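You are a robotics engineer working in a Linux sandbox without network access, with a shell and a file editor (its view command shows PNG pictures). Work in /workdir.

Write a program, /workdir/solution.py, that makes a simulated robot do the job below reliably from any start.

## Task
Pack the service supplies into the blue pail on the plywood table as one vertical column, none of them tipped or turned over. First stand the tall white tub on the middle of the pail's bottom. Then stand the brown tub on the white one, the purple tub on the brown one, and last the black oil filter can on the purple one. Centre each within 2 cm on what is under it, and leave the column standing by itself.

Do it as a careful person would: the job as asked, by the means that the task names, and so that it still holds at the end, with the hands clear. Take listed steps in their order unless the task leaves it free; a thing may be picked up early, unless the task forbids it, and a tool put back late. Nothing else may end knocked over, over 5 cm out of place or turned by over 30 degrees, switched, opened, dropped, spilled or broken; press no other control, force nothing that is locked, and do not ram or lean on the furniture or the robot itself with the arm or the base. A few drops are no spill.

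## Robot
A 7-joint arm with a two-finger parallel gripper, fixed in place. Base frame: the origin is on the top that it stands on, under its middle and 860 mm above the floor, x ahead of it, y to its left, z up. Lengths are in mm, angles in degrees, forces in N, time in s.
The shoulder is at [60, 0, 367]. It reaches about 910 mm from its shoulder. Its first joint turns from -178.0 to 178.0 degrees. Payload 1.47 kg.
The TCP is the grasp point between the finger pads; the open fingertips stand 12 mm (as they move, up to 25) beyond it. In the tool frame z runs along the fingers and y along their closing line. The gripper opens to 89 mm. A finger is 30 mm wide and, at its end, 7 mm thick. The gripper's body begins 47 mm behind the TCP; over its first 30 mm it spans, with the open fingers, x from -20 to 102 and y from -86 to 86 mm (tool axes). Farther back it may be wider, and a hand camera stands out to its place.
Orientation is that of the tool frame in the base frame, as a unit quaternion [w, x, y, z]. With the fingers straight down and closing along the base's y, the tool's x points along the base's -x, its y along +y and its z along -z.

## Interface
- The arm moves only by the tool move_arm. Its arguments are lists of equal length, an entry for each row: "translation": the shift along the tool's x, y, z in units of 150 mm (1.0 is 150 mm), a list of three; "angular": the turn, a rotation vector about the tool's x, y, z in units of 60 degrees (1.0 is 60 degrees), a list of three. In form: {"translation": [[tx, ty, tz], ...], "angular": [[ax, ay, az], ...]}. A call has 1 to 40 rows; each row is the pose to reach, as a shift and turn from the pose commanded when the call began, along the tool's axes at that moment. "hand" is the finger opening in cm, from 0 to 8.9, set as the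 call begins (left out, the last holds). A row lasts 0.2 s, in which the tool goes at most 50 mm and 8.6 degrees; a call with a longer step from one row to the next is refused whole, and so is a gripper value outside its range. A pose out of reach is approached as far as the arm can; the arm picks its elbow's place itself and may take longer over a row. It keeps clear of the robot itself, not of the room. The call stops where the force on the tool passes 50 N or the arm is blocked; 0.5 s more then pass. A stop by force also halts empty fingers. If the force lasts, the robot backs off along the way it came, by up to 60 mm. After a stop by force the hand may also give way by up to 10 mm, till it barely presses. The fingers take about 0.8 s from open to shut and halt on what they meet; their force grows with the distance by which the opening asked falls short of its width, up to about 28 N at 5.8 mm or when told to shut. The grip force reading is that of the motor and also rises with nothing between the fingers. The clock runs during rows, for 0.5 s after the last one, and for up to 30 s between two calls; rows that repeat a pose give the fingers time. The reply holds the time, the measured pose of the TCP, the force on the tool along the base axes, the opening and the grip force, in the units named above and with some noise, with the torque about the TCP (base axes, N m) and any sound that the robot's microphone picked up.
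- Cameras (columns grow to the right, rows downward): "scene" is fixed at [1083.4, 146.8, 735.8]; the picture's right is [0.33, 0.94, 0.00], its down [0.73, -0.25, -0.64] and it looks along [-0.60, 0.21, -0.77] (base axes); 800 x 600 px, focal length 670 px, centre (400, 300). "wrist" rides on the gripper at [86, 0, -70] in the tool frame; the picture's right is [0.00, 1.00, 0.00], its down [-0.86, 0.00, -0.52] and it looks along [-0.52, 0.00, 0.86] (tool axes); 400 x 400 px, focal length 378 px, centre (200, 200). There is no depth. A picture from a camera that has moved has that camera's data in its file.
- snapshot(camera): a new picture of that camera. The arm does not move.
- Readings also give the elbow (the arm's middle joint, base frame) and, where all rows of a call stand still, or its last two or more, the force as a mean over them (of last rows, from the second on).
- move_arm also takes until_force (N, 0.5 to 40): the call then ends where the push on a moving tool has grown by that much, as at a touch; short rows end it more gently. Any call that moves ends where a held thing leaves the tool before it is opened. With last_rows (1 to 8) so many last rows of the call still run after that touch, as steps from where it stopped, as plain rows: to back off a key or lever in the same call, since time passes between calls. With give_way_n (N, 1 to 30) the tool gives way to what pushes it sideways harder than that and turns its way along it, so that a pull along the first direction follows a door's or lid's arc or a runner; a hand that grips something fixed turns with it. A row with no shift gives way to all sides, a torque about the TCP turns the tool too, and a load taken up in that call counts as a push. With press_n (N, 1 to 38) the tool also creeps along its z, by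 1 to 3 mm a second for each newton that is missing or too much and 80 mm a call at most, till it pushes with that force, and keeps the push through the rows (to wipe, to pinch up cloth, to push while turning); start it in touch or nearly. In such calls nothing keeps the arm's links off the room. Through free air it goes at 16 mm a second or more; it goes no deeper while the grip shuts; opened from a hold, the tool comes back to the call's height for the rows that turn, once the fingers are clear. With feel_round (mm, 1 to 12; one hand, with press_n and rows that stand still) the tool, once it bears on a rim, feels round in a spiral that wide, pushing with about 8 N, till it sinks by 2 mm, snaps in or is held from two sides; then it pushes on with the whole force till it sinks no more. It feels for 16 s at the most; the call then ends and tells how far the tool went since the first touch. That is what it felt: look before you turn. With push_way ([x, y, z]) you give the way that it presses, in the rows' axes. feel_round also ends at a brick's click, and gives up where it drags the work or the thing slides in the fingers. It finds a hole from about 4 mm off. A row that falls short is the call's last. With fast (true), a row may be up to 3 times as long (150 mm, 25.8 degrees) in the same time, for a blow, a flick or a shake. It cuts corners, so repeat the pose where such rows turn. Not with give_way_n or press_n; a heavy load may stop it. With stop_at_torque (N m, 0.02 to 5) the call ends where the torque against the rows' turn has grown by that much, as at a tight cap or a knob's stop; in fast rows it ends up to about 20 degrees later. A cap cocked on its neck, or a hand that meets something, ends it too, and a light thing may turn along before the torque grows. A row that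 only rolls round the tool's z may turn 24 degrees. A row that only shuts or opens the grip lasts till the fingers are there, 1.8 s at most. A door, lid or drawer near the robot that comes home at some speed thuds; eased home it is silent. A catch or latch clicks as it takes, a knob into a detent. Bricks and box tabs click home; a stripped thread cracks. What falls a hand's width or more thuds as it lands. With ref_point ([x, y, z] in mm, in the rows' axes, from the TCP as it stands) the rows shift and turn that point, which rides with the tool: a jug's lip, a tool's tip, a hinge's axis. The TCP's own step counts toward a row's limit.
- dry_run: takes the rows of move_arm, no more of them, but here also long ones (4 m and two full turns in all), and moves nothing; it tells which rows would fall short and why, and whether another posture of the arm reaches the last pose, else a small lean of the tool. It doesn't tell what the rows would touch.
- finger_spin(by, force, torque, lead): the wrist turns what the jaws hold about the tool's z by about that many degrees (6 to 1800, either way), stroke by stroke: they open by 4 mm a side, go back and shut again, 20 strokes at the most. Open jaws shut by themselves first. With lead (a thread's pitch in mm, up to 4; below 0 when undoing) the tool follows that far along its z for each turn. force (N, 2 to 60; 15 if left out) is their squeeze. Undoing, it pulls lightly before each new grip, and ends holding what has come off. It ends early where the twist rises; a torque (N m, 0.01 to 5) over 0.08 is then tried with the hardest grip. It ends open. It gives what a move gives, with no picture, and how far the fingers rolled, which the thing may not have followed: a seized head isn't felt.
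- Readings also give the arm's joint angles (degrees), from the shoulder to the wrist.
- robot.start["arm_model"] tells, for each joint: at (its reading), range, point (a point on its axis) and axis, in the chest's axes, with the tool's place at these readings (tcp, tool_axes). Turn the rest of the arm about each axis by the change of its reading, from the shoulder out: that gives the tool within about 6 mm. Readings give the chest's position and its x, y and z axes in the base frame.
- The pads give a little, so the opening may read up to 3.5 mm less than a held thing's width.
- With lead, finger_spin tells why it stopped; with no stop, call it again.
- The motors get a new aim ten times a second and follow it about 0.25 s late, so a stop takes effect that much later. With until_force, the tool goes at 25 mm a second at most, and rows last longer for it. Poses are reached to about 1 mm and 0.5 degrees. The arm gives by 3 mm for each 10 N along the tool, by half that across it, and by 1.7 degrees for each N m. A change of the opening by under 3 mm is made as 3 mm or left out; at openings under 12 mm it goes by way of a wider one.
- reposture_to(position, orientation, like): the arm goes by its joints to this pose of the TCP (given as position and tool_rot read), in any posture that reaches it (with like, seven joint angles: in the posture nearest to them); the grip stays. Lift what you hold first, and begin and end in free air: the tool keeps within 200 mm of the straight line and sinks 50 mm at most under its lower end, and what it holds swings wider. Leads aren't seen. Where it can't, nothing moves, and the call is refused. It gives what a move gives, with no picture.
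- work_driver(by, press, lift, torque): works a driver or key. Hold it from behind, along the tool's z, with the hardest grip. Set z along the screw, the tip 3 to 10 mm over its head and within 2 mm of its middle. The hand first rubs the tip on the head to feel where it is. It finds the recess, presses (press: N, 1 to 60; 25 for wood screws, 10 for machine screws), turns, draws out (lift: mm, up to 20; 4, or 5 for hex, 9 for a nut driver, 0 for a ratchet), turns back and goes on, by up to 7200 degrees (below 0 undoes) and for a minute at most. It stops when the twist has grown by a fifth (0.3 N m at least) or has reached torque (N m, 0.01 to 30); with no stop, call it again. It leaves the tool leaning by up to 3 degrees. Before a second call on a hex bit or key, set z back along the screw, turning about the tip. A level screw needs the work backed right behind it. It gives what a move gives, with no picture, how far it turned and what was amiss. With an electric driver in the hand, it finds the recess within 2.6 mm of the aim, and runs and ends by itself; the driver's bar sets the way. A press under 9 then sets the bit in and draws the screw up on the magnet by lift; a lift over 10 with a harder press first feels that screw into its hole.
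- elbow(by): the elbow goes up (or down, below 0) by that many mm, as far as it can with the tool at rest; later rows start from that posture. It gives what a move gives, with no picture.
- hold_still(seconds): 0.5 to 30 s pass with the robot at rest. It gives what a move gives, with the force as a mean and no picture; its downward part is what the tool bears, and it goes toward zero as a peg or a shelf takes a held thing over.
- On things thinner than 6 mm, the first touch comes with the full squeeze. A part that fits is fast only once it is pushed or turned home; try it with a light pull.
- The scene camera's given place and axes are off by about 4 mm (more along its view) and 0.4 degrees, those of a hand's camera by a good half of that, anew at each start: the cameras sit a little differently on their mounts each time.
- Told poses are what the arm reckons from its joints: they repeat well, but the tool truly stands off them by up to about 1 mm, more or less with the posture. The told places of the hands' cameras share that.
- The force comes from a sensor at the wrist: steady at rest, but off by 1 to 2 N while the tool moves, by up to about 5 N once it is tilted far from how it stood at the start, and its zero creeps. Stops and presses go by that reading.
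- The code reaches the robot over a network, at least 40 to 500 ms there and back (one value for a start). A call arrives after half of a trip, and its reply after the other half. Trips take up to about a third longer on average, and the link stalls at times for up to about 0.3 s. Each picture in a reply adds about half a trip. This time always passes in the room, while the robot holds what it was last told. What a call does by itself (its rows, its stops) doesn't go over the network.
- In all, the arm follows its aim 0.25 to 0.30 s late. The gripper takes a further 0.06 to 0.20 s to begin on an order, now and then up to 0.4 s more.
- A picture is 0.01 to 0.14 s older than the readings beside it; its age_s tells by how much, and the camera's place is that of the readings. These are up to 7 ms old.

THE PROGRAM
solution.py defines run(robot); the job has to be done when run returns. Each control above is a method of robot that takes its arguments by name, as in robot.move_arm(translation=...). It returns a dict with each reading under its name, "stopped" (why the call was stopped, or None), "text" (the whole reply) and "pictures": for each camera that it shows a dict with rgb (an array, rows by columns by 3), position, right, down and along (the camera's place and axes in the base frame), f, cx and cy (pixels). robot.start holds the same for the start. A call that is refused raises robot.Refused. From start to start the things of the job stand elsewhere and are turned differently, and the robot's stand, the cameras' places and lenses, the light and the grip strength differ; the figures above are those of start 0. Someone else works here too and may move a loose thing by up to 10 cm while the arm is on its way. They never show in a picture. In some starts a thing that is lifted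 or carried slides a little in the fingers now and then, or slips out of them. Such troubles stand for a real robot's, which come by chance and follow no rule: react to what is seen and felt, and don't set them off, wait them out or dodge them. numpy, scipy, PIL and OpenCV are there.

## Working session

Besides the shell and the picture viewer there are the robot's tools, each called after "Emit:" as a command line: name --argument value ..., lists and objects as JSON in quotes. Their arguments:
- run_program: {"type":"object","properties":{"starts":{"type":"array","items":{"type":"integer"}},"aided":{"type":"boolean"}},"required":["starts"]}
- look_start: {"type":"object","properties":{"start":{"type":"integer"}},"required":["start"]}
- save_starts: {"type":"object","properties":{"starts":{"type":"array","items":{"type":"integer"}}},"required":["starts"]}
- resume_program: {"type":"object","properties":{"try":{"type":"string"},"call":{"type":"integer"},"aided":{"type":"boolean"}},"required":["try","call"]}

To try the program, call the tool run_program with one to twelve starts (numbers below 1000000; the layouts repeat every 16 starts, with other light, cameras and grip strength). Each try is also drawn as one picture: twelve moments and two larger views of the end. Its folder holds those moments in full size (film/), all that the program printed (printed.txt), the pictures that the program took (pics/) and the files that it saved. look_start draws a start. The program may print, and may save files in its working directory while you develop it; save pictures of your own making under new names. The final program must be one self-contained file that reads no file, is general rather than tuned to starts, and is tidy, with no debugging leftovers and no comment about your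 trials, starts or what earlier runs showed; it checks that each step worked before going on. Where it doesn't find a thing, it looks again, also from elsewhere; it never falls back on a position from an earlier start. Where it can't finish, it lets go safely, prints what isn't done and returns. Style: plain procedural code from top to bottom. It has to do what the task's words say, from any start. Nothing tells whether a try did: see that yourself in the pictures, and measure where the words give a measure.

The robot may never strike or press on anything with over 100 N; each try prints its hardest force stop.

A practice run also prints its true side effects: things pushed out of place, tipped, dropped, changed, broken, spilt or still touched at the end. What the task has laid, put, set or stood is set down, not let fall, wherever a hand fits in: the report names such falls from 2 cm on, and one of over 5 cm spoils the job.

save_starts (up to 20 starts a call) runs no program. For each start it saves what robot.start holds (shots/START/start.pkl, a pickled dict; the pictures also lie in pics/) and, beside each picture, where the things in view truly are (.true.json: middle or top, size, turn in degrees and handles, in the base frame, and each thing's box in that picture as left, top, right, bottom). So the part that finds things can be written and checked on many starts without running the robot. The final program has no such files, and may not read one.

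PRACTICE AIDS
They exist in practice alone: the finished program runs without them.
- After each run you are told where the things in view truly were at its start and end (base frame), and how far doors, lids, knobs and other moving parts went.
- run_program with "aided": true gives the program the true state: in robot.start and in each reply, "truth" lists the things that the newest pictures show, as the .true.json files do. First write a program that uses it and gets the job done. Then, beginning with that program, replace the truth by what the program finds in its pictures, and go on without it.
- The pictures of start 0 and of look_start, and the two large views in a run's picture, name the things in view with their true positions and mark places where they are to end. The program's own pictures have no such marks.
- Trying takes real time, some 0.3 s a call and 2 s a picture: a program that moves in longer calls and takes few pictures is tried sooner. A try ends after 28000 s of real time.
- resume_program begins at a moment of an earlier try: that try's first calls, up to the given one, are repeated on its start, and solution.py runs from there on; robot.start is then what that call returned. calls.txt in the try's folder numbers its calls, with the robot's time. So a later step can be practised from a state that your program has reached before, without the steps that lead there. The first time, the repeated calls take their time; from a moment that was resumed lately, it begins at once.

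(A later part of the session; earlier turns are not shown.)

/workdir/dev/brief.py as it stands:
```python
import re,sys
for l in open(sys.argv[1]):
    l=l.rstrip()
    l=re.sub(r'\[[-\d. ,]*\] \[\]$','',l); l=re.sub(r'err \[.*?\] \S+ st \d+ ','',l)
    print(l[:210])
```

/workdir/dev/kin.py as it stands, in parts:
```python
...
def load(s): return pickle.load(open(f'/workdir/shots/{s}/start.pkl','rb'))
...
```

```bash
cd /workdir; for s in 2 4; do echo == $s; python3 dev/brief.py runs/004_start$s/printed.txt | grep -v -E ' (over|look|hover|pre|pre2|down|up|check|lower|open|rest|touch) ' | grep -B4 -A6 -E 'left|leav|slip|fell' | head -30; done; cat > dev/dist.py <<'E'
import pickle,sys,glob,numpy as np
for d in sys.argv[1:]:
    log=pickle.load(open(d+'/log.pkl','rb'));last={};out=[]
    for e in log:
        t=e['truth'];t=t['things'] if isinstance(t,dict) else t
        for x in t:
            c=x.get('centre') or x.get('top')
            if c is None: continue
            c=np.array(c);n=x['name']
            if n in last and np.linalg.norm(c-last[n])>4 and abs(c[2]-last[n][2])<3 and (c[2]<8 or n=='pail bail'): out.append((e['tag'],n,last[n].tolist(),c.tolist()))
            last[n]=c
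    print(d,out)
E
python3 dev/dist.py runs/004_*
```

```text
== 2
      moved white [797. 281. 166.] [798.0, 281.0, 25.0] 0
      moved white [798. 281.  25.] [797.0, 281.0, 11.0] 0
plan brown (20.0, np.float64(27.821440131095837), 30, 0)
 52.2 close None [0.13, 0.12, 0.51] 73.1 27.6 [-0.03, 0.04, -0.02]
 54.1 lift stopped in row 5: the held thing left the tool; the commanded pose is now the measured one [0.3, 0.1, 0.6] 0.0 11.7 
      moved brown [650. 453. -23.] [648.0, 454.0, -23.0] 0
time_s: 54.1
position: [650.4, 453.0, 121.4]
tool_rot: [-0.083, 0.915, 0.31, 0.245]
contact_force: [0.3, 0.1, 0.6]
moment: [-0.03, 0.1, 0.0]
--
elbow: [268.1, 168.0, 498.1]
joints allow a turn about the tool's z of: [210.0, -210.0]
chest position: [-0.1, 0.1, 366.8]
chest axes: [[1.0, 0.0, 0.0], [0.0, 1.0, 0.0], [0.0, 0.0, 1.0]]
stopped in row 5: the held thing left the tool; the commanded pose is now the measured one 56.0 held None [0.15, 0.03, 0.18] 0.0 23.0 [0.02, 0.07, 0.01]
plan brown (20.0, np.float64(27.5935029699088), 30, 0)
 69.9 close None [0.08, 0.09, 0.44] 71.9 27.6 [-0.01, 0.06, -0.03]
 72.1 lift None [0.2, 0.0, -1.8] 71.6 27.7 
      moved brown [648. 454. -23.] [648.0, 454.0, 138.0] 0
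 73.9 held None [0.18, 0.05, -1.73] 71.6 27.2 [0.0, 0.06, -0.01]
 76.2 carry None [0.0, 0.4, -1.6] 71.6 27.8 
== 4
      moved white [797. 283. 165.] [797.0, 281.0, 24.0] 0
      moved white [797. 281.  24.] [797.0, 281.0, 11.0] 0
plan brown (np.float64(18.612226683045456), np.float64(20.84697592056683), 50, -25)
 49.4 close None [-0.44, -0.26, 1.28] 73.6 28.0 [-0.07, -0.01, 0.01]
 51.7 lift stopped in row 6: the held thing left the tool; the commanded pose is now the measured one [-0.3, -0.7, 0.2] 14.4 2.2 [63.7, 70.0, -41.2, 74.5, 16.8, 4.8, 35.2] ['heard']
      moved brown [727. 442. -23.] [726.0, 457.0, -23.0] 0
time_s: 51.7
position: [725.5, 441.9, 156.1]
tool_rot: [-0.031, 0.904, 0.068, 0.421]
contact_force: [-0.3, -0.7, 0.2]
moment: [0.05, 0.0, 0.05]
--
joints allow a turn about the tool's z of: [170.0, -260.0]
chest position: [-0.0, -0.0, 367.1]
chest axes: [[1.0, 0.0, 0.0], [0.0, 1.0, 0.0], [0.0, 0.0, 1.0]]
heard: thud
stopped in row 6: the held thing left the tool; the commanded pose is now the measured one 53.3 held None [-0.24, -0.3, 0.19] 0.0 21.9 [0.02, -0.01, 0.02]
plan brown (np.float64(18.24476352999337), np.float64(20.065524528572013), 50, -20)
 67.5 close None [-0.65, -0.07, 0.34] 73.0 28.1 [0.0, -0.04, 0.0]
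 69.5 lift None [-0.6, 0.0, -1.8] 73.0 27.9 
      moved brown [726. 457. -23.] [726.0, 458.0, 138.0] 0
 71.1 held None [-0.47, -0.02, -2.14] 73.0 27.8 [0.01, -0.06, -0.01]
 73.3 carry None [-0.5, 0.1, -2.1] 73.0 27.4 
runs/004_start1 [('hover white', 'tire lever', [836.0, 472.0, -52.0], [876.0, 499.0, -52.0]), ('pre white', 'tire lever', [876.0, 499.0, -52.0], [836.0, 472.0, -52.0]), ('pre white', 'tire lever', [836.0, 472.0, -52.0], [876.0, 499.0, -52.0]), ('down white', 'tire lever', [876.0, 499.0, -52.0], [836.0, 472.0, -52.0]), ('down white', 'tire lever', [836.0, 472.0, -52.0], [876.0, 499.0, -52.0]), ('grip white', 'tire lever', [876.0, 499.0, -52.0], [836.0, 472.0, -52.0]), ('grip white', 'tire lever', [836.0, 472.0, -52.0], [876.0, 499.0, -52.0]), ('lift white', 'tire lever', [876.0, 499.0, -52.0], [836.0, 472.0, -52.0]), ('lift white', 'tire lever', [836.0, 472.0, -52.0], [876.0, 499.0, -52.0]), ('lift white', 'tire lever', [876.0, 499.0, -52.0], [836.0, 472.0, -52.0]), ('lift white', 'tire lever', [836.0, 472.0, -52.0], [876.0, 499.0, -52.0]), ('carry white', 'tire lever', [876.0, 499.0, -52.0], [836.0, 472.0, -52.0]), ('carry white', 'tire lever', [836.0, 472.0, -52.0], [876.0, 499.0, -52.0]), ('lower white', 'tire lever', [876.0, 499.0, -52.0], [836.0, 472.0, -52.0]), ('lower white', 'tire lever', [836.0, 472.0, -52.0], [876.0, 499.0, -52.0]), ('touch white', 'tire lever', [876.0, 499.0, -52.0], [836.0, 472.0, -52.0]), ('touch white', 'tire lever', [836.0, 472.0, -52.0], [876.0, 499.0, -52.0]), ('up white', 'tire lever', [876.0, 499.0, -52.0], [836.0, 472.0, -52.0]), ('up white', 'tire lever', [836.0, 472.0, -52.0], [876.0, 499.0, -52.0]), ('check white', 'tire lever', [876.0, 499.0, -52.0], [836.0, 472.0, -52.0]), ('check white', 'tire lever', [836.0, 472.0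, -52.0], [876.0, 499.0, -52.0]), ('check white', 'tire lever', [876.0, 499.0, -52.0], [836.0, 472.0, -52.0]), ('check white', 'tire lever', [836.0, 472.0, -52.0], [876.0, 499.0, -52.0]), ('look brown', 'tire lever', [876.0, 499.0, -52.0], [836.0, 472.0, -52.0]), ('look brown', 'tire lever', [836.0, 472.0, -52.0], [876.0, 499.0, -52.0]), ('hover brown', 'tire lever', [876.0, 499.0, -52.0], [836.0, 472.0, -52.0]), ('hover brown', 'tire lever', [836.0, 472.0, -52.0], [876.0, 499.0, -52.0]), ('pre brown', 'tire lever', [876.0, 499.0, -52.0], [836.0, 472.0, -52.0]), ('pre brown', 'tire lever', [836.0, 472.0, -52.0], [876.0, 499.0, -52.0]), ('down brown', 'tire lever', [876.0, 499.0, -52.0], [836.0, 472.0, -52.0]), ('down brown', 'tire lever', [836.0, 472.0, -52.0], [876.0, 499.0, -52.0]), ('grip brown', 'tire lever', [876.0, 499.0, -52.0], [836.0, 472.0, -52.0]), ('grip brown', 'tire lever', [836.0, 472.0, -52.0], [876.0, 499.0, -52.0]), ('lift brown', 'tire lever', [876.0, 499.0, -52.0], [836.0, 472.0, -52.0]), ('lift brown', 'tire lever', [836.0, 472.0, -52.0], [876.0, 499.0, -52.0]), ('lift brown', 'tire lever', [876.0, 499.0, -52.0], [836.0, 472.0, -52.0]), ('lift brown', 'tire lever', [836.0, 472.0, -52.0], [876.0, 499.0, -52.0]), ('carry brown', 'tire lever', [876.0, 499.0, -52.0], [836.0, 472.0, -52.0]), ('carry brown', 'tire lever', [836.0, 472.0, -52.0], [876.0, 499.0, -52.0]), ('lower brown', 'tire lever', [876.0, 499.0, -52.0], [836.0, 472.0, -52.0]), ('lower brown', 'tire lever', [836.0, 472.0, -52.0], [876.0, 499.0, -52.0]), ('touch brown', 'tire lever', [876.0, 499.0, -52.0], [836.0, 472.0, -52.0]), ('touch brown', 'tire lever', [836.0, 472.0, -52.0], [876.0, 499.0, -52.0]), ('up brown', 'tire lever', [876.0, 499.0, -52.0], [836.0, 472.0, -52.0]), ('up brown',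 'tire lever', [836.0, 472.0, -52.0], [876.0, 499.0, -52.0]), ('check brown', 'tire lever', [876.0, 499.0, -52.0], [836.0, 472.0, -52.0]), ('check brown', 'tire lever', [836.0, 472.0, -52.0], [876.0, 499.0, -52.0]), ('check brown', 'tire lever', [876.0, 499.0, -52.0], [836.0, 472.0, -52.0]), ('check brown', 'tire lever', [836.0, 472.0, -52.0], [876.0, 499.0, -52.0]), ('look purple', 'tire lever', [876.0, 499.0, -52.0], [836.0, 472.0, -52.0]), ('look purple', 'tire lever', [836.0, 472.0, -52.0], [876.0, 499.0, -52.0]), ('hover purple', 'tire lever', [876.0, 499.0, -52.0], [836.0, 472.0, -52.0]), ('hover purple', 'tire lever', [836.0, 472.0, -52.0], [876.0, 499.0, -52.0]), ('pre purple', 'tire lever', [876.0, 499.0, -52.0], [836.0, 472.0, -52.0]), ('pre purple', 'tire lever', [836.0, 472.0, -52.0], [876.0, 499.0, -52.0]), ('down purple', 'tire lever', [876.0, 499.0, -52.0], [836.0, 472.0, -52.0]), ('down purple', 'tire lever', [836.0, 472.0, -52.0], [876.0, 499.0, -52.0]), ('grip purple', 'tire lever', [876.0, 499.0, -52.0], [836.0, 472.0, -52.0]), ('grip purple', 'tire lever', [836.0, 472.0, -52.0], [876.0, 499.0, -52.0]), ('lift purple', 'tire lever', [876.0, 499.0, -52.0], [836.0, 472.0, -52.0]), ('lift purple', 'tire lever', [836.0, 472.0, -52.0], [876.0, 499.0, -52.0]), ('lift purple', 'tire lever', [876.0, 499.0, -52.0], [836.0, 472.0, -52.0]), ('lift purple', 'tire lever', [836.0, 472.0, -52.0], [876.0, 499.0, -52.0]), ('carry purple', 'tire lever', [876.0, 499.0, -52.0], [836.0, 472.0, -52.0]), ('carry purple', 'tire lever', [836.0, 472.0, -52.0], [876.0, 499.0, -52.0]), ('lower purple', 'tire lever', [876.0, 499.0, -52.0], [836.0, 472.0, -52.0]), ('lower purple', 'tire lever', [836.0, 472.0, -52.0], [876.0, 499.0, -52.0]), ('touch purple', 'tire lever', [876.0, 499.0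, -52.0], [836.0, 472.0, -52.0]), ('touch purple', 'tire lever', [836.0, 472.0, -52.0], [876.0, 499.0, -52.0]), ('up purple', 'tire lever', [876.0, 499.0, -52.0], [836.0, 472.0, -52.0]), ('up purple', 'tire lever', [836.0, 472.0, -52.0], [876.0, 499.0, -52.0]), ('hover black', 'tire lever', [876.0, 499.0, -52.0], [836.0, 472.0, -52.0]), ('down black', 'tire lever', [836.0, 472.0, -52.0], [876.0, 499.0, -52.0]), ('grip black', 'tire lever', [876.0, 499.0, -52.0], [836.0, 472.0, -52.0]), ('grip black', 'tire lever', [836.0, 472.0, -52.0], [876.0, 499.0, -52.0]), ('carry black', 'tire lever', [876.0, 499.0, -52.0], [836.0, 472.0, -52.0]), ('carry black', 'tire lever', [836.0, 472.0, -52.0], [876.0, 499.0, -52.0]), ('lower black', 'tire lever', [876.0, 499.0, -52.0], [836.0, 472.0, -52.0]), ('lower black', 'tire lever', [836.0, 472.0, -52.0], [876.0, 499.0, -52.0]), ('touch black', 'tire lever', [876.0, 499.0, -52.0], [836.0, 472.0, -52.0]), ('touch black', 'tire lever', [836.0, 472.0, -52.0], [876.0, 499.0, -52.0]), ('up black', 'tire lever', [876.0, 499.0, -52.0], [836.0, 472.0, -52.0]), ('up black', 'tire lever', [836.0, 472.0, -52.0], [876.0, 499.0, -52.0])]
runs/004_start10 [('look white', 'tire lever', [836.0, 472.0, -52.0], [876.0, 499.0, -52.0]), ('hover white', 'tire lever', [876.0, 499.0, -52.0], [836.0, 472.0, -52.0]), ('hover white', 'tire lever', [836.0, 472.0, -52.0], [876.0, 499.0, -52.0]), ('pre white', 'tire lever', [876.0, 499.0, -52.0], [836.0, 472.0, -52.0]), ('pre white', 'tire lever', [836.0, 472.0, -52.0], [876.0, 499.0, -52.0]), ('down white', 'tire lever', [876.0, 499.0, -52.0], [836.0, 472.0, -52.0]), ('down white', 'tire lever', [836.0, 472.0, -52.0], [876.0, 499.0, -52.0]), ('grip white', 'tire lever', [876.0, 499.0, -52.0], [836.0, 472.0, -52.0]),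 ('grip white', 'tire lever', [836.0, 472.0, -52.0], [876.0, 499.0, -52.0]), ('lift white', 'tire talc tub', [621.0, 369.0, 7.0], [622.0, 376.0, 7.0]), ('lift white', 'tire lever', [876.0, 499.0, -52.0], [836.0, 472.0, -52.0]), ('lift white', 'tire lever', [836.0, 472.0, -52.0], [876.0, 499.0, -52.0]), ('lift white', 'tire lever', [876.0, 499.0, -52.0], [836.0, 472.0, -52.0]), ('lift white', 'tire lever', [836.0, 472.0, -52.0], [876.0, 499.0, -52.0]), ('look white', 'tire lever', [876.0, 499.0, -52.0], [836.0, 472.0, -52.0]), ('look white', 'tire lever', [836.0, 472.0, -52.0], [876.0, 499.0, -52.0]), ('hover white', 'tire lever', [876.0, 499.0, -52.0], [836.0, 472.0, -52.0]), ('hover white', 'tire lever', [836.0, 472.0, -52.0], [876.0, 499.0, -52.0]), ('pre white', 'tire lever', [876.0, 499.0, -52.0], [836.0, 472.0, -52.0]), ('pre white', 'tire lever', [836.0, 472.0, -52.0], [876.0, 499.0, -52.0]), ('down white', 'tire lever', [876.0, 499.0, -52.0], [836.0, 472.0, -52.0]), ('down white', 'tire lever', [836.0, 472.0, -52.0], [876.0, 499.0, -52.0]), ('grip white', 'tire lever', [876.0, 499.0, -52.0], [836.0, 472.0, -52.0]), ('grip white', 'tire lever', [836.0, 472.0, -52.0], [876.0, 499.0, -52.0]), ('lift white', 'tire lever', [876.0, 499.0, -52.0], [836.0, 472.0, -52.0]), ('lift white', 'tire lever', [836.0, 472.0, -52.0], [876.0, 499.0, -52.0]), ('lift white', 'tire lever', [876.0, 499.0, -52.0], [836.0, 472.0, -52.0]), ('lift white', 'tire lever', [836.0, 472.0, -52.0], [876.0, 499.0, -52.0]), ('carry white', 'tire lever', [876.0, 499.0, -52.0], [836.0, 472.0, -52.0]), ('carry white', 'tire lever', [836.0, 472.0, -52.0], [876.0, 499.0, -52.0]), ('lower white', 'tire lever', [876.0, 499.0, -52.0], [836.0, 472.0, -52.0]), ('lower white', 'tire lever', [836.0, 472.0, -52.0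], [876.0, 499.0, -52.0]), ('touch white', 'tire lever', [876.0, 499.0, -52.0], [836.0, 472.0, -52.0]), ('touch white', 'tire lever', [836.0, 472.0, -52.0], [876.0, 499.0, -52.0]), ('up white', 'tire lever', [876.0, 499.0, -52.0], [836.0, 472.0, -52.0]), ('up white', 'tire lever', [836.0, 472.0, -52.0], [876.0, 499.0, -52.0]), ('check white', 'tire lever', [876.0, 499.0, -52.0], [836.0, 472.0, -52.0]), ('check white', 'tire lever', [836.0, 472.0, -52.0], [876.0, 499.0, -52.0]), ('check white', 'tire lever', [876.0, 499.0, -52.0], [836.0, 472.0, -52.0]), ('check white', 'tire lever', [836.0, 472.0, -52.0], [876.0, 499.0, -52.0]), ('look brown', 'tire lever', [876.0, 499.0, -52.0], [836.0, 472.0, -52.0]), ('look brown', 'tire lever', [836.0, 472.0, -52.0], [876.0, 499.0, -52.0]), ('hover brown', 'tire lever', [876.0, 499.0, -52.0], [836.0, 472.0, -52.0]), ('hover brown', 'tire lever', [836.0, 472.0, -52.0], [876.0, 499.0, -52.0]), ('pre brown', 'tire lever', [876.0, 499.0, -52.0], [836.0, 472.0, -52.0]), ('pre brown', 'tire lever', [836.0, 472.0, -52.0], [876.0, 499.0, -52.0]), ('down brown', 'tire lever', [876.0, 499.0, -52.0], [836.0, 472.0, -52.0]), ('down brown', 'tire lever', [836.0, 472.0, -52.0], [876.0, 499.0, -52.0]), ('grip brown', 'tire lever', [876.0, 499.0, -52.0], [836.0, 472.0, -52.0]), ('grip brown', 'tire lever', [836.0, 472.0, -52.0], [876.0, 499.0, -52.0]), ('lift brown', 'tire lever', [876.0, 499.0, -52.0], [836.0, 472.0, -52.0]), ('lift brown', 'tire lever', [836.0, 472.0, -52.0], [876.0, 499.0, -52.0]), ('lift brown', 'tire lever', [876.0, 499.0, -52.0], [836.0, 472.0, -52.0]), ('lift brown', 'tire lever', [836.0, 472.0, -52.0], [876.0, 499.0, -52.0]), ('carry brown', 'tire lever', [876.0, 499.0, -52.0], [836.0, 472.0, -52.0]), ('carry brown', 'tire lever',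 [836.0, 472.0, -52.0], [876.0, 499.0, -52.0]), ('lower brown', 'tire lever', [876.0, 499.0, -52.0], [836.0, 472.0, -52.0]), ('lower brown', 'tire lever', [836.0, 472.0, -52.0], [876.0, 499.0, -52.0]), ('touch brown', 'tire lever', [876.0, 499.0, -52.0], [836.0, 472.0, -52.0]), ('touch brown', 'tire lever', [836.0, 472.0, -52.0], [876.0, 499.0, -52.0]), ('up brown', 'tire lever', [876.0, 499.0, -52.0], [836.0, 472.0, -52.0]), ('up brown', 'tire lever', [836.0, 472.0, -52.0], [876.0, 499.0, -52.0]), ('check brown', 'tire lever', [876.0, 499.0, -52.0], [836.0, 472.0, -52.0]), ('check brown', 'tire lever', [836.0, 472.0, -52.0], [876.0, 499.0, -52.0]), ('check brown', 'tire lever', [876.0, 499.0, -52.0], [836.0, 472.0, -52.0]), ('check brown', 'tire lever', [836.0, 472.0, -52.0], [876.0, 499.0, -52.0]), ('look purple', 'tire lever', [876.0, 499.0, -52.0], [836.0, 472.0, -52.0]), ('look purple', 'tire lever', [836.0, 472.0, -52.0], [876.0, 499.0, -52.0]), ('hover purple', 'tire lever', [876.0, 499.0, -52.0], [836.0, 472.0, -52.0]), ('hover purple', 'tire lever', [836.0, 472.0, -52.0], [876.0, 499.0, -52.0]), ('pre purple', 'tire lever', [876.0, 499.0, -52.0], [836.0, 472.0, -52.0]), ('pre purple', 'tire lever', [836.0, 472.0, -52.0], [876.0, 499.0, -52.0]), ('down purple', 'tire lever', [876.0, 499.0, -52.0], [836.0, 472.0, -52.0]), ('down purple', 'tire lever', [836.0, 472.0, -52.0], [876.0, 499.0, -52.0]), ('grip purple', 'tire lever', [876.0, 499.0, -52.0], [836.0, 472.0, -52.0]), ('grip purple', 'tire lever', [836.0, 472.0, -52.0], [876.0, 499.0, -52.0]), ('lift purple', 'metal polish tub', [568.0, 552.0, -28.0], [572.0, 557.0, -28.0]), ('lift purple', 'tire lever', [876.0, 499.0, -52.0], [836.0, 472.0, -52.0]), ('lift purple', 'tire lever', [836.0, 472.0, -52.0], [876.0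, 499.0, -52.0]), ('lift purple', 'tire lever', [876.0, 499.0, -52.0], [836.0, 472.0, -52.0]), ('lift purple', 'tire lever', [836.0, 472.0, -52.0], [876.0, 499.0, -52.0]), ('look purple', 'tire lever', [876.0, 499.0, -52.0], [836.0, 472.0, -52.0]), ('look purple', 'tire lever', [836.0, 472.0, -52.0], [876.0, 499.0, -52.0]), ('hover purple', 'tire lever', [876.0, 499.0, -52.0], [836.0, 472.0, -52.0]), ('hover purple', 'tire lever', [836.0, 472.0, -52.0], [876.0, 499.0, -52.0]), ('pre purple', 'tire lever', [876.0, 499.0, -52.0], [836.0, 472.0, -52.0]), ('pre purple', 'tire lever', [836.0, 472.0, -52.0], [876.0, 499.0, -52.0]), ('down purple', 'tire lever', [876.0, 499.0, -52.0], [836.0, 472.0, -52.0]), ('down purple', 'tire lever', [836.0, 472.0, -52.0], [876.0, 499.0, -52.0]), ('grip purple', 'tire lever', [876.0, 499.0, -52.0], [836.0, 472.0, -52.0]), ('grip purple', 'tire lever', [836.0, 472.0, -52.0], [876.0, 499.0, -52.0]), ('lift purple', 'metal polish tub', [572.0, 557.0, -28.0], [561.0, 558.0, -28.0]), ('lift purple', 'tire lever', [876.0, 499.0, -52.0], [836.0, 472.0, -52.0]), ('lift purple', 'tire lever', [836.0, 472.0, -52.0], [876.0, 499.0, -52.0]), ('lift purple', 'tire lever', [876.0, 499.0, -52.0], [836.0, 472.0, -52.0]), ('lift purple', 'tire lever', [836.0, 472.0, -52.0], [876.0, 499.0, -52.0]), ('look purple', 'tire lever', [876.0, 499.0, -52.0], [836.0, 472.0, -52.0]), ('look purple', 'tire lever', [836.0, 472.0, -52.0], [876.0, 499.0, -52.0]), ('hover purple', 'tire lever', [876.0, 499.0, -52.0], [836.0, 472.0, -52.0]), ('hover purple', 'tire lever', [836.0, 472.0, -52.0], [876.0, 499.0, -52.0]), ('pre purple', 'tire lever', [876.0, 499.0, -52.0], [836.0, 472.0, -52.0]), ('pre purple', 'tire lever', [836.0, 472.0, -52.0], [876.0, 499.0, -52.0]), ('down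 purple', 'tire lever', [876.0, 499.0, -52.0], [836.0, 472.0, -52.0]), ('down purple', 'tire lever', [836.0, 472.0, -52.0], [876.0, 499.0, -52.0]), ('grip purple', 'tire lever', [876.0, 499.0, -52.0], [836.0, 472.0, -52.0]), ('grip purple', 'tire lever', [836.0, 472.0, -52.0], [876.0, 499.0, -52.0]), ('lift purple', 'tire lever', [876.0, 499.0, -52.0], [836.0, 472.0, -52.0]), ('lift purple', 'tire lever', [836.0, 472.0, -52.0], [876.0, 499.0, -52.0]), ('lift purple', 'tire lever', [876.0, 499.0, -52.0], [836.0, 472.0, -52.0]), ('lift purple', 'tire lever', [836.0, 472.0, -52.0], [876.0, 499.0, -52.0]), ('carry purple', 'tire lever', [876.0, 499.0, -52.0], [836.0, 472.0, -52.0]), ('carry purple', 'tire lever', [836.0, 472.0, -52.0], [876.0, 499.0, -52.0]), ('lower purple', 'tire lever', [876.0, 499.0, -52.0], [836.0, 472.0, -52.0]), ('lower purple', 'tire lever', [836.0, 472.0, -52.0], [876.0, 499.0, -52.0]), ('touch purple', 'tire lever', [876.0, 499.0, -52.0], [836.0, 472.0, -52.0]), ('touch purple', 'tire lever', [836.0, 472.0, -52.0], [876.0, 499.0, -52.0]), ('up purple', 'tire lever', [876.0, 499.0, -52.0], [836.0, 472.0, -52.0]), ('up purple', 'tire lever', [836.0, 472.0, -52.0], [876.0, 499.0, -52.0]), ('look black', 'tire lever', [876.0, 499.0, -52.0], [836.0, 472.0, -52.0]), ('hover black', 'tire lever', [836.0, 472.0, -52.0], [876.0, 499.0, -52.0]), ('pre black', 'tire lever', [876.0, 499.0, -52.0], [836.0, 472.0, -52.0]), ('pre black', 'tire lever', [836.0, 472.0, -52.0], [876.0, 499.0, -52.0]), ('down black', 'tire lever', [876.0, 499.0, -52.0], [836.0, 472.0, -52.0]), ('down black', 'tire lever', [836.0, 472.0, -52.0], [876.0, 499.0, -52.0]), ('grip black', 'tire lever', [876.0, 499.0, -52.0], [836.0, 472.0, -52.0]), ('grip black', 'tire lever', [836.0, 472.0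, -52.0], [876.0, 499.0, -52.0]), ('carry black', 'tire lever', [876.0, 499.0, -52.0], [836.0, 472.0, -52.0]), ('carry black', 'tire lever', [836.0, 472.0, -52.0], [876.0, 499.0, -52.0]), ('lower black', 'tire lever', [876.0, 499.0, -52.0], [836.0, 472.0, -52.0]), ('lower black', 'tire lever', [836.0, 472.0, -52.0], [876.0, 499.0, -52.0]), ('touch black', 'tire lever', [876.0, 499.0, -52.0], [836.0, 472.0, -52.0]), ('touch black', 'tire lever', [836.0, 472.0, -52.0], [876.0, 499.0, -52.0]), ('up black', 'tire lever', [876.0, 499.0, -52.0], [836.0, 472.0, -52.0]), ('up black', 'tire lever', [836.0, 472.0, -52.0], [876.0, 499.0, -52.0])]
< truncated lines 51-59 >
...836.0, 472.0, -52.0]), ('down brown', 'tire lever', [836.0, 472.0, -52.0], [876.0, 499.0, -52.0]), ('grip brown', 'tire lever', [876.0, 499.0, -52.0], [836.0, 472.0, -52.0]), ('grip brown', 'tire lever', [836.0, 472.0, -52.0], [876.0, 499.0, -52.0]), ('lift brown', 'tire lever', [876.0, 499.0, -52.0], [836.0, 472.0, -52.0]), ('lift brown', 'tire lever', [836.0, 472.0, -52.0], [876.0, 499.0, -52.0]), ('lift brown', 'tire lever', [876.0, 499.0, -52.0], [836.0, 472.0, -52.0]), ('lift brown', 'tire lever', [836.0, 472.0, -52.0], [876.0, 499.0, -52.0]), ('carry brown', 'tire lever', [876.0, 499.0, -52.0], [836.0, 472.0, -52.0]), ('carry brown', 'tire lever', [836.0, 472.0, -52.0], [876.0, 499.0, -52.0]), ('lower brown', 'tire lever', [876.0, 499.0, -52.0], [836.0, 472.0, -52.0]), ('lower brown', 'tire lever', [836.0, 472.0, -52.0], [876.0, 499.0, -52.0]), ('touch brown', 'tire lever', [876.0, 499.0, -52.0], [836.0, 472.0, -52.0]), ('touch brown', 'tire lever', [836.0, 472.0, -52.0], [876.0, 499.0, -52.0]), ('up brown', 'tire lever', [876.0, 499.0, -52.0], [836.0, 472.0, -52.0]), ('up brown', 'tire lever', [836.0, 472.0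, -52.0], [876.0, 499.0, -52.0]), ('check brown', 'tire lever', [876.0, 499.0, -52.0], [836.0, 472.0, -52.0]), ('check brown', 'tire lever', [836.0, 472.0, -52.0], [876.0, 499.0, -52.0]), ('check brown', 'tire lever', [876.0, 499.0, -52.0], [836.0, 472.0, -52.0]), ('check brown', 'tire lever', [836.0, 472.0, -52.0], [876.0, 499.0, -52.0]), ('look purple', 'tire lever', [876.0, 499.0, -52.0], [836.0, 472.0, -52.0]), ('look purple', 'tire lever', [836.0, 472.0, -52.0], [876.0, 499.0, -52.0]), ('hover purple', 'tire lever', [876.0, 499.0, -52.0], [836.0, 472.0, -52.0]), ('hover purple', 'tire lever', [836.0, 472.0, -52.0], [876.0, 499.0, -52.0]), ('pre purple', 'tire lever', [876.0, 499.0, -52.0], [836.0, 472.0, -52.0]), ('pre purple', 'tire lever', [836.0, 472.0, -52.0], [876.0, 499.0, -52.0]), ('down purple', 'tire lever', [876.0, 499.0, -52.0], [836.0, 472.0, -52.0]), ('down purple', 'tire lever', [836.0, 472.0, -52.0], [876.0, 499.0, -52.0]), ('grip purple', 'tire lever', [876.0, 499.0, -52.0], [836.0, 472.0, -52.0]), ('grip purple', 'tire lever', [836.0, 472.0, -52.0], [876.0, 499.0, -52.0]), ('lift purple', 'tire lever', [876.0, 499.0, -52.0], [836.0, 472.0, -52.0]), ('lift purple', 'tire lever', [836.0, 472.0, -52.0], [876.0, 499.0, -52.0]), ('lift purple', 'tire lever', [876.0, 499.0, -52.0], [836.0, 472.0, -52.0]), ('lift purple', 'tire lever', [836.0, 472.0, -52.0], [876.0, 499.0, -52.0]), ('carry purple', 'tire lever', [876.0, 499.0, -52.0], [836.0, 472.0, -52.0]), ('carry purple', 'tire lever', [836.0, 472.0, -52.0], [876.0, 499.0, -52.0]), ('lower purple', 'tire lever', [876.0, 499.0, -52.0], [836.0, 472.0, -52.0]), ('lower purple', 'tire lever', [836.0, 472.0, -52.0], [876.0, 499.0, -52.0]), ('touch purple', 'tire lever', [876.0, 499.0, -52.0], [836.0, 472.0,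 -52.0]), ('touch purple', 'tire lever', [836.0, 472.0, -52.0], [876.0, 499.0, -52.0]), ('up purple', 'tire lever', [876.0, 499.0, -52.0], [836.0, 472.0, -52.0]), ('up purple', 'tire lever', [836.0, 472.0, -52.0], [876.0, 499.0, -52.0]), ('hover black', 'tire lever', [876.0, 499.0, -52.0], [836.0, 472.0, -52.0]), ('carry black', 'tire lever', [836.0, 472.0, -52.0], [876.0, 499.0, -52.0]), ('lower black', 'tire lever', [876.0, 499.0, -52.0], [836.0, 472.0, -52.0]), ('lower black', 'tire lever', [836.0, 472.0, -52.0], [876.0, 499.0, -52.0]), ('touch black', 'tire lever', [876.0, 499.0, -52.0], [836.0, 472.0, -52.0]), ('touch black', 'tire lever', [836.0, 472.0, -52.0], [876.0, 499.0, -52.0]), ('up black', 'tire lever', [876.0, 499.0, -52.0], [836.0, 472.0, -52.0]), ('up black', 'tire lever', [836.0, 472.0, -52.0], [876.0, 499.0, -52.0])]
runs/004_start9 [('look white', 'tire lever', [836.0, 472.0, -52.0], [876.0, 499.0, -52.0]), ('hover white', 'tire lever', [876.0, 499.0, -52.0], [836.0, 472.0, -52.0]), ('hover white', 'tire lever', [836.0, 472.0, -52.0], [876.0, 499.0, -52.0]), ('pre white', 'tire lever', [876.0, 499.0, -52.0], [836.0, 472.0, -52.0]), ('pre white', 'tire lever', [836.0, 472.0, -52.0], [876.0, 499.0, -52.0]), ('down white', 'tire lever', [876.0, 499.0, -52.0], [836.0, 472.0, -52.0]), ('down white', 'tire lever', [836.0, 472.0, -52.0], [876.0, 499.0, -52.0]), ('grip white', 'tire lever', [876.0, 499.0, -52.0], [836.0, 472.0, -52.0]), ('grip white', 'tire lever', [836.0, 472.0, -52.0], [876.0, 499.0, -52.0]), ('lift white', 'tire lever', [876.0, 499.0, -52.0], [836.0, 472.0, -52.0]), ('lift white', 'tire lever', [836.0, 472.0, -52.0], [876.0, 499.0, -52.0]), ('lift white', 'tire lever', [876.0, 499.0, -52.0], [836.0, 472.0, -52.0]), ('lift white', 'tire lever',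 [836.0, 472.0, -52.0], [876.0, 499.0, -52.0]), ('carry white', 'tire lever', [876.0, 499.0, -52.0], [836.0, 472.0, -52.0]), ('carry white', 'tire lever', [836.0, 472.0, -52.0], [876.0, 499.0, -52.0]), ('lower white', 'tire lever', [876.0, 499.0, -52.0], [836.0, 472.0, -52.0]), ('lower white', 'tire lever', [836.0, 472.0, -52.0], [876.0, 499.0, -52.0]), ('touch white', 'tire lever', [876.0, 499.0, -52.0], [836.0, 472.0, -52.0]), ('touch white', 'tire lever', [836.0, 472.0, -52.0], [876.0, 499.0, -52.0]), ('up white', 'tire lever', [876.0, 499.0, -52.0], [836.0, 472.0, -52.0]), ('up white', 'tire lever', [836.0, 472.0, -52.0], [876.0, 499.0, -52.0]), ('check white', 'tire lever', [876.0, 499.0, -52.0], [836.0, 472.0, -52.0]), ('check white', 'tire lever', [836.0, 472.0, -52.0], [876.0, 499.0, -52.0]), ('check white', 'tire lever', [876.0, 499.0, -52.0], [836.0, 472.0, -52.0]), ('check white', 'tire lever', [836.0, 472.0, -52.0], [876.0, 499.0, -52.0]), ('look brown', 'tire lever', [876.0, 499.0, -52.0], [836.0, 472.0, -52.0]), ('look brown', 'tire lever', [836.0, 472.0, -52.0], [876.0, 499.0, -52.0]), ('hover brown', 'tire lever', [876.0, 499.0, -52.0], [836.0, 472.0, -52.0]), ('hover brown', 'tire lever', [836.0, 472.0, -52.0], [876.0, 499.0, -52.0]), ('pre brown', 'tire lever', [876.0, 499.0, -52.0], [836.0, 472.0, -52.0]), ('pre brown', 'tire lever', [836.0, 472.0, -52.0], [876.0, 499.0, -52.0]), ('down brown', 'tire lever', [876.0, 499.0, -52.0], [836.0, 472.0, -52.0]), ('down brown', 'tire lever', [836.0, 472.0, -52.0], [876.0, 499.0, -52.0]), ('grip brown', 'tire lever', [876.0, 499.0, -52.0], [836.0, 472.0, -52.0]), ('grip brown', 'tire lever', [836.0, 472.0, -52.0], [876.0, 499.0, -52.0]), ('lift brown', 'tire lever', [876.0, 499.0, -52.0], [836.0, 472.0, -52.0]),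 ('lift brown', 'tire lever', [836.0, 472.0, -52.0], [876.0, 499.0, -52.0]), ('lift brown', 'tire lever', [876.0, 499.0, -52.0], [836.0, 472.0, -52.0]), ('lift brown', 'tire lever', [836.0, 472.0, -52.0], [876.0, 499.0, -52.0]), ('carry brown', 'tire lever', [876.0, 499.0, -52.0], [836.0, 472.0, -52.0]), ('carry brown', 'tire lever', [836.0, 472.0, -52.0], [876.0, 499.0, -52.0]), ('lower brown', 'tire lever', [876.0, 499.0, -52.0], [836.0, 472.0, -52.0]), ('lower brown', 'tire lever', [836.0, 472.0, -52.0], [876.0, 499.0, -52.0]), ('touch brown', 'tire lever', [876.0, 499.0, -52.0], [836.0, 472.0, -52.0]), ('touch brown', 'tire lever', [836.0, 472.0, -52.0], [876.0, 499.0, -52.0]), ('up brown', 'tire lever', [876.0, 499.0, -52.0], [836.0, 472.0, -52.0]), ('up brown', 'tire lever', [836.0, 472.0, -52.0], [876.0, 499.0, -52.0]), ('check brown', 'tire lever', [876.0, 499.0, -52.0], [836.0, 472.0, -52.0]), ('check brown', 'tire lever', [836.0, 472.0, -52.0], [876.0, 499.0, -52.0]), ('check brown', 'tire lever', [876.0, 499.0, -52.0], [836.0, 472.0, -52.0]), ('check brown', 'tire lever', [836.0, 472.0, -52.0], [876.0, 499.0, -52.0]), ('look purple', 'tire lever', [876.0, 499.0, -52.0], [836.0, 472.0, -52.0]), ('look purple', 'tire lever', [836.0, 472.0, -52.0], [876.0, 499.0, -52.0]), ('hover purple', 'tire lever', [876.0, 499.0, -52.0], [836.0, 472.0, -52.0]), ('hover purple', 'tire lever', [836.0, 472.0, -52.0], [876.0, 499.0, -52.0]), ('pre purple', 'tire lever', [876.0, 499.0, -52.0], [836.0, 472.0, -52.0]), ('pre purple', 'tire lever', [836.0, 472.0, -52.0], [876.0, 499.0, -52.0]), ('down purple', 'tire lever', [876.0, 499.0, -52.0], [836.0, 472.0, -52.0]), ('down purple', 'tire lever', [836.0, 472.0, -52.0], [876.0, 499.0, -52.0]), ('grip purple', 'tire lever', [876.0,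 499.0, -52.0], [836.0, 472.0, -52.0]), ('grip purple', 'tire lever', [836.0, 472.0, -52.0], [876.0, 499.0, -52.0]), ('lift purple', 'tire lever', [876.0, 499.0, -52.0], [836.0, 472.0, -52.0]), ('lift purple', 'tire lever', [836.0, 472.0, -52.0], [876.0, 499.0, -52.0]), ('lift purple', 'tire lever', [876.0, 499.0, -52.0], [836.0, 472.0, -52.0]), ('lift purple', 'tire lever', [836.0, 472.0, -52.0], [876.0, 499.0, -52.0]), ('carry purple', 'tire lever', [876.0, 499.0, -52.0], [836.0, 472.0, -52.0]), ('carry purple', 'tire lever', [836.0, 472.0, -52.0], [876.0, 499.0, -52.0]), ('lower purple', 'tire lever', [876.0, 499.0, -52.0], [836.0, 472.0, -52.0]), ('lower purple', 'tire lever', [836.0, 472.0, -52.0], [876.0, 499.0, -52.0]), ('touch purple', 'tire lever', [876.0, 499.0, -52.0], [836.0, 472.0, -52.0]), ('touch purple', 'tire lever', [836.0, 472.0, -52.0], [876.0, 499.0, -52.0]), ('up purple', 'tire lever', [876.0, 499.0, -52.0], [836.0, 472.0, -52.0]), ('up purple', 'tire lever', [836.0, 472.0, -52.0], [876.0, 499.0, -52.0]), ('look black', 'tire lever', [876.0, 499.0, -52.0], [836.0, 472.0, -52.0]), ('look black', 'tire lever', [836.0, 472.0, -52.0], [876.0, 499.0, -52.0]), ('hover black', 'tire lever', [876.0, 499.0, -52.0], [836.0, 472.0, -52.0]), ('hover black', 'tire lever', [836.0, 472.0, -52.0], [876.0, 499.0, -52.0]), ('pre black', 'tire lever', [876.0, 499.0, -52.0], [836.0, 472.0, -52.0]), ('pre black', 'tire lever', [836.0, 472.0, -52.0], [876.0, 499.0, -52.0]), ('down black', 'tire lever', [876.0, 499.0, -52.0], [836.0, 472.0, -52.0]), ('down black', 'tire lever', [836.0, 472.0, -52.0], [876.0, 499.0, -52.0]), ('grip black', 'tire lever', [876.0, 499.0, -52.0], [836.0, 472.0, -52.0]), ('grip black', 'tire lever', [836.0, 472.0, -52.0], [876.0, 499.0, -52.0]),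 ('lift black', 'tire lever', [876.0, 499.0, -52.0], [836.0, 472.0, -52.0]), ('carry black', 'tire lever', [836.0, 472.0, -52.0], [876.0, 499.0, -52.0]), ('lower black', 'tire lever', [876.0, 499.0, -52.0], [836.0, 472.0, -52.0]), ('lower black', 'tire lever', [836.0, 472.0, -52.0], [876.0, 499.0, -52.0]), ('touch black', 'tire lever', [876.0, 499.0, -52.0], [836.0, 472.0, -52.0]), ('touch black', 'tire lever', [836.0, 472.0, -52.0], [876.0, 499.0, -52.0]), ('up black', 'tire lever', [876.0, 499.0, -52.0], [836.0, 472.0, -52.0]), ('up black', 'tire lever', [836.0, 472.0, -52.0], [876.0, 499.0, -52.0])]
```

```bash
cd /workdir; sed -i "s/if c is None: continue/if c is None or x['name']=='tire lever': continue/" dev/dist.py; python3 dev/dist.py runs/004_* | cut -c1-400; python3 - <<'E'
import pickle,glob
seen={}
for d in ['runs/004_start1','runs/004_start3','runs/004_start8']:
    for e in pickle.load(open(d+'/log.pkl','rb')):
        t=e['truth'];t=t['things'] if isinstance(t,dict) else t
        for x in t: seen.setdefault(x['name'],(x.get('centre'),x.get('size'),x.get('foot_top_z')))
for k,v in seen.items(): print(k,v)
# in-hand drift
for d in sorted(glob.glob('runs/004_*')):
    out=[]
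    for e in pickle.load(open(d+'/log.pkl','rb')):
        a,_,n=e['tag'].partition(' ')
        if a=='lower':
            nm={'white':'tire talc tub','brown':'copper paste tub','purple':'metal polish tub','black':'oil filter'}[n]
            t=e['truth'];t=t['things'] if isinstance(t,dict) else t
            x=[x for x in t if x['name']==nm][0];p=e['state']['position']
            out.append('%s d=%.0f,%.0f,%.0f t=%s'%(n,x['centre'][0]-p[0],x['centre'][1]-p[1],x['centre'][2]+x['size'][2]/2-p[2],x['tilt']))
    print(d[-7:],' | '.join(out))
E
```

```text
runs/004_start1 []
runs/004_start10 [('lift white', 'tire talc tub', [621.0, 369.0, 7.0], [622.0, 376.0, 7.0]), ('lift purple', 'metal polish tub', [568.0, 552.0, -28.0], [572.0, 557.0, -28.0]), ('lift purple', 'metal polish tub', [572.0, 557.0, -28.0], [561.0, 558.0, -28.0])]
runs/004_start11 [('pre purple', 'metal polish tub', [-12.0, 788.0, -28.0], [38.0, 739.0, -28.0])]
runs/004_start12 []
runs/004_start2 []
runs/004_start3 []
runs/004_start4 [('lift brown', 'copper paste tub', [727.0, 442.0, -23.0], [726.0, 457.0, -23.0]), ('pre purple', 'metal polish tub', [559.0, 536.0, -28.0], [616.0, 567.0, -28.0])]
runs/004_start5 []
runs/004_start6 []
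runs/004_start7 []
runs/004_start8 []
runs/004_start9 []
tire talc tub ([581.0, 334.0, 7.0], [74.0, 74.0, 133.0], [-60.0, 73.0])
blue pail (None, [114.0, 114.0], None)
copper paste tub ([674.0, 420.0, -23.0], [74.0, 74.0, 73.0], [-60.0, 13.0])
metal polish tub ([535.0, 559.0, -28.0], [74.0, 74.0, 63.0], [-60.0, 3.0])
oil filter ([426.0, 454.0, -24.0], [68.0, 68.0, 71.0], [-60.0, 11.0])
degreaser spray bottle trigger ([724.0, 712.0, 178.0], None, None)
pail bail ([770.0, 224.0, 15.0], None, None)
small pail ([797.0, 281.0, 3.0], [186.0, 181.0, 125.0], [-60.0, 65.0])
water bottle ([945.0, 292.0, 40.0], [62.0, 62.0, 200.0], [-60.0, 140.0])
oily shop rag ([760.0, 152.0, -46.0], None, None)
tire lever ([836.0, 472.0, -52.0], [270.0, 20.0, 16.0], [-60.0, -44.0])
masking tape roll ([624.0, 661.0, -37.0], [96.0, 94.0, 46.0], [-60.0, -14.0])
degreaser spray bottle ([736.0, 747.0, 83.0], [102.0, 86.0, 285.0], [-60.0, 225.0])
mechanic glove ([1069.0, 413.0, -39.0], [226.0, 136.0, 14.0], [-46.0, -32.0])
shop rag ([940.0, 655.0, -46.0], None, None)
air nozzle ([704.0, 812.0, -41.0], [236.0, 26.0, 37.0], [-60.0, -22.0])
axle cone ([843.0, 911.0, -36.0], [38.0, 38.0, 48.0], [-60.0, -12.0])
_start1 white d=0,0,17 t=0 | brown d=1,0,18 t=0 | purple d=0,-0,17 t=0 | black d=1,-0,25 t=0
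start10 white d=0,0,18 t=0 | brown d=1,-0,17 t=0 | purple d=0,1,18 t=0 | black d=-0,1,24 t=1
start11 white d=1,-1,19 t=0 | brown d=0,-0,18 t=1 | purple d=-1,-1,19 t=0 | black d=-0,-1,24 t=1
start12 white d=0,1,18 t=0 | brown d=1,1,17 t=0 | purple d=1,0,17 t=1 | black d=1,0,24 t=0
_start2 white d=0,-0,18 t=0 | brown d=1,-0,18 t=0 | purple d=-0,0,16 t=2 | black d=-0,-1,22 t=1
_start3 white d=-0,-0,19 t=0 | brown d=0,1,19 t=0 | purple d=-1,0,18 t=0 | black d=0,1,24 t=1
_start4 white d=-0,0,17 t=0 | brown d=0,1,17 t=0 | purple d=0,1,18 t=0 | black d=0,1,22 t=1
_start5 white d=1,-0,17 t=1 | brown d=0,-0,17 t=0 | purple d=1,0,17 t=0 | black d=2,1,24 t=0
_start6 white d=-0,-1,18 t=0 | brown d=-1,0,18 t=0 | purple d=1,0,18 t=0 | black d=1,0,24 t=0
_start7 white d=0,-0,18 t=1 | brown d=-0,1,18 t=0 | purple d=0,0,18 t=0 | black d=0,1,24 t=0
_start8 white d=-0,1,18 t=0 | brown d=-1,0,18 t=0 | purple d=0,1,18 t=0 | black d=-0,1,24 t=0
_start9 white d=-1,-0,18 t=0 | brown d=1,0,17 t=0 | purple d=-1,-0,16 t=0 | black d=-1,-0,23 t=0
```

```bash
cd /workdir; cat > dev/data.py <<'E'
import pickle,glob,sys,numpy as np,cv2,json
sys.path.insert(0,'/workdir/dev')
N={'white':'tire talc tub','brown':'copper paste tub','purple':'metal polish tub','black':'oil filter','pail':'small pail','tape':'masking tape roll'}
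def tops(t):
    t=t['things'] if isinstance(t,dict) else t
    out={}
    for x in t:
        for k,n in N.items():
            if x['name']==n and x.get('tilt',0)<5: out[k]=np.array([*x['centre'][:2],x['foot_top_z'][1]])
        if x['name']=='blue pail': out['pail']=np.array([*x['top'][:2],65.])
    return out
def entries(pats=('runs/003_*','runs/004_*')):
    for pat in pats:
      for d in sorted(glob.glob('/workdir/'+pat)):
        known={}
        for e in pickle.load(open(d+'/log.pkl','rb')):
            known=dict(known);known.update(tops(e['truth']));e['tops']=known;e['run']=d.split('/')[-1]
            yield e
def shots():
    for d in sorted(glob.glob('/workdir/shots/*'),key=lambda s:int(s.split('/')[-1])):
        s=pickle.load(open(d+'/start.pkl','rb'))
        T=tops(json.load(open(d+'/pics/000_scene.true.json')));T.setdefault('pail',np.array([797.,281,65]))
        yield dict(tag='shot',cam='scene',pic=s['pictures']['scene'],tops=T,run=d.split('/')[-1])
def proj(c,P):
    d=P-c['position'];w=d@c['along']
    return np.stack([c['cx']+c['f']*(d@c['right'])/w-.5,c['cy']+c['f']*(d@c['down'])/w-.5],-1)
E
cat > dev/colors.py <<'E'
from data import *
import itertools
a=np.linspace(0,2*np.pi,24,endpoint=False);U=np.stack([np.cos(a),np.sin(a),0*a],-1)
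S={}
for e in itertools.chain(entries(),shots()):
    g=e['tag'].split()[0]
    if g not in('overview','look','pre','check','shot','pail','up'): continue
    if e['cam']=='scene' and g!='shot': continue
    c=e['pic'];im=cv2.GaussianBlur(c['rgb'].astype('f4'),(0,0),1.2)
    for k,p in e['tops'].items():
        if g in('look','pre','check','up') and k!=e['tag'].split()[1]: continue
        rr={'pail':(30,60,80),'tape':(43,),'black':(8,15,22)}.get(k,(8,16,26))
        uv=proj(c,np.vstack([p+r*U for r in rr]))
        if uv.min()<0 or uv[:,0].max()>im.shape[1]-1 or uv[:,1].max()>im.shape[0]-1: continue
        v=im[uv[:,1].astype(int),uv[:,0].astype(int)]+4
        m=np.median(v,0)
        S.setdefault((k,g),[]).append([m[1],np.log(m[0]/m[1]),np.log(m[2]/m[1]),np.log(v[:,1]).std(),m[1]/np.median(im[...,1])])
        if k=='brown' and g in('overview','look','pre','shot'):
            uv=proj(c,p+46*U).clip(0,399 if e['cam']=='wrist' else 599);v=im[uv[:,1].astype(int),uv[:,0].astype(int)]+4;m2=np.median(v,0)
            S.setdefault(('wood',g),[]).append([m2[1],np.log(m2[0]/m2[1]),np.log(m2[2]/m2[1]),np.log(v[:,1]).std(),m2[1]/m[1]])
for k in sorted(S):
    v=np.array(S[k]);print('%-7s%-9s%3d'%(*k,len(v)),' G %3.0f-%3.0f  r %.2f..%.2f  b %.2f..%.2f  sd %.2f..%.2f rel %.2f..%.2f'%tuple(np.stack([v.min(0),v.max(0)],1).ravel()))
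E
cd dev; python3 colors.py; python3 - <<'E'
from data import *
T=[e['pic']['rgb'] for e in entries() if e['tag']=='overview'][:12]
cv2.imwrite('/tmp/g.png',np.vstack([np.hstack(T[i:i+4]) for i in range(0,12,4)])[...,::-1])
E
```

```text
black  check     13  G  24- 37  r 0.05..0.22  b -0.16..0.01  sd 0.07..0.20 rel 0.30..0.34
black  look      13  G  27- 44  r 0.04..0.20  b -0.15..0.03  sd 0.07..0.23 rel 0.28..0.33
black  overview  13  G  25- 46  r 0.03..0.20  b -0.13..0.06  sd 0.07..0.21 rel 0.32..0.39
black  pre       13  G  18- 38  r 0.03..0.21  b -0.13..0.04  sd 0.12..0.38 rel 0.22..0.31
black  shot      16  G  28-150  r -0.06..0.21  b -0.19..0.11  sd 0.17..0.60 rel 0.31..1.51
black  up        13  G  17- 28  r 0.03..0.24  b -0.16..0.07  sd 0.13..0.37 rel 0.26..0.30
brown  check     13  G  41- 59  r 0.37..0.50  b -0.49..-0.31  sd 0.01..0.06 rel 0.61..0.70
brown  look      15  G  44- 69  r 0.34..0.49  b -0.45..-0.28  sd 0.01..0.04 rel 0.52..0.75
brown  overview  13  G  36- 63  r 0.36..0.51  b -0.50..-0.33  sd 0.01..0.05 rel 0.50..0.66
brown  pail       2  G  49- 53  r 0.32..0.40  b -0.39..-0.22  sd 0.02..0.53 rel 0.72..0.78
brown  pre       13  G  40- 57  r 0.32..0.49  b -0.47..-0.27  sd 0.03..0.13 rel 0.58..0.89
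brown  shot      16  G  46-107  r 0.14..0.42  b -0.50..-0.01  sd 0.01..0.14 rel 0.51..1.07
brown  up        12  G  34- 54  r 0.34..0.50  b -0.46..-0.30  sd 0.06..0.13 rel 0.73..0.85
pail   pail      13  G  35- 62  r -1.59..-1.28  b 0.72..0.85  sd 0.50..0.63 rel 0.53..0.66
pail   shot      16  G  39- 85  r -1.73..-1.16  b 0.60..0.89  sd 0.21..0.67 rel 0.44..0.89
purple check     13  G  43- 59  r 0.32..0.47  b 0.59..0.73  sd 0.01..0.06 rel 0.56..0.62
purple look      15  G  40- 72  r 0.30..0.46  b 0.58..0.76  sd 0.01..0.06 rel 0.50..0.61
purple overview  13  G  37- 72  r 0.30..0.45  b 0.55..0.76  sd 0.01..0.02 rel 0.51..0.65
purple pre       14  G  39- 66  r 0.29..0.47  b 0.56..0.76  sd 0.04..0.13 rel 0.52..0.76
purple shot      16  G  43-149  r 0.05..0.39  b 0.13..0.65  sd 0.01..0.26 rel 0.47..1.49
purple up        13  G  32- 54  r 0.31..0.46  b 0.57..0.75  sd 0.07..0.15 rel 0.55..0.64
white  check     13  G 143-205  r 0.01..0.14  b -0.13..0.01  sd 0.01..0.03 rel 2.12..2.48
white  look      14  G 144-216  r 0.01..0.14  b -0.12..0.01  sd 0.00..0.02 rel 1.76..2.45
white  overview  13  G 127-211  r 0.01..0.14  b -0.12..0.01  sd 0.00..0.30 rel 1.77..2.05
white  pail       3  G  24- 26  r 0.13..0.20  b -0.12..0.04  sd 0.78..0.87 rel 0.30..0.37
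white  pre       12  G 127-193  r -0.00..0.14  b -0.13..0.03  sd 0.05..0.10 rel 1.50..2.31
white  shot      16  G 155-244  r -0.00..0.07  b -0.10..0.02  sd 0.00..0.42 rel 1.69..2.40
white  up        11  G 122-183  r -0.00..0.14  b -0.13..0.03  sd 0.04..0.10 rel 2.43..3.02
wood   look      15  G  61-105  r 0.29..0.43  b -0.39..-0.15  sd 0.14..0.35 rel 1.27..1.80
wood   overview  13  G  50- 95  r 0.28..0.46  b -0.41..-0.20  sd 0.18..0.40 rel 1.18..1.87
wood   pre       13  G  56-104  r 0.28..0.46  b -0.39..-0.13  sd 0.24..0.55 rel 1.33..2.41
wood   shot      16  G  48-123  r 0.14..0.38  b -0.36..0.04  sd 0.18..0.58 rel 0.57..1.73
```

Emit:
save_starts --starts '[16,17,18,19,20,21,22,23,24,25,26,27,28,29,30,31,41,44,47,63]'

```text
shots/16: start.pkl, pics/000_scene.true.json, pics/000_wrist.true.json
shots/17: start.pkl, pics/000_scene.true.json, pics/000_wrist.true.json
shots/18: start.pkl, pics/000_scene.true.json, pics/000_wrist.true.json
shots/19: start.pkl, pics/000_scene.true.json, pics/000_wrist.true.json
shots/20: start.pkl, pics/000_scene.true.json, pics/000_wrist.true.json
shots/21: start.pkl, pics/000_scene.true.json, pics/000_wrist.true.json
shots/22: start.pkl, pics/000_scene.true.json, pics/000_wrist.true.json
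shots/23: start.pkl, pics/000_scene.true.json, pics/000_wrist.true.json
shots/24: start.pkl, pics/000_scene.true.json, pics/000_wrist.true.json
shots/25: start.pkl, pics/000_scene.true.json, pics/000_wrist.true.json
shots/26: start.pkl, pics/000_scene.true.json, pics/000_wrist.true.json
shots/27: start.pkl, pics/000_scene.true.json, pics/000_wrist.true.json
shots/28: start.pkl, pics/000_scene.true.json, pics/000_wrist.true.json
shots/29: start.pkl, pics/000_scene.true.json, pics/000_wrist.true.json
shots/30: start.pkl, pics/000_scene.true.json, pics/000_wrist.true.json
shots/31: start.pkl, pics/000_scene.true.json, pics/000_wrist.true.json
shots/41: start.pkl, pics/000_scene.true.json, pics/000_wrist.true.json
shots/44: start.pkl, pics/000_scene.true.json, pics/000_wrist.true.json
shots/47: start.pkl, pics/000_scene.true.json, pics/000_wrist.true.json
shots/63: start.pkl, pics/000_scene.true.json, pics/000_wrist.true.json
```

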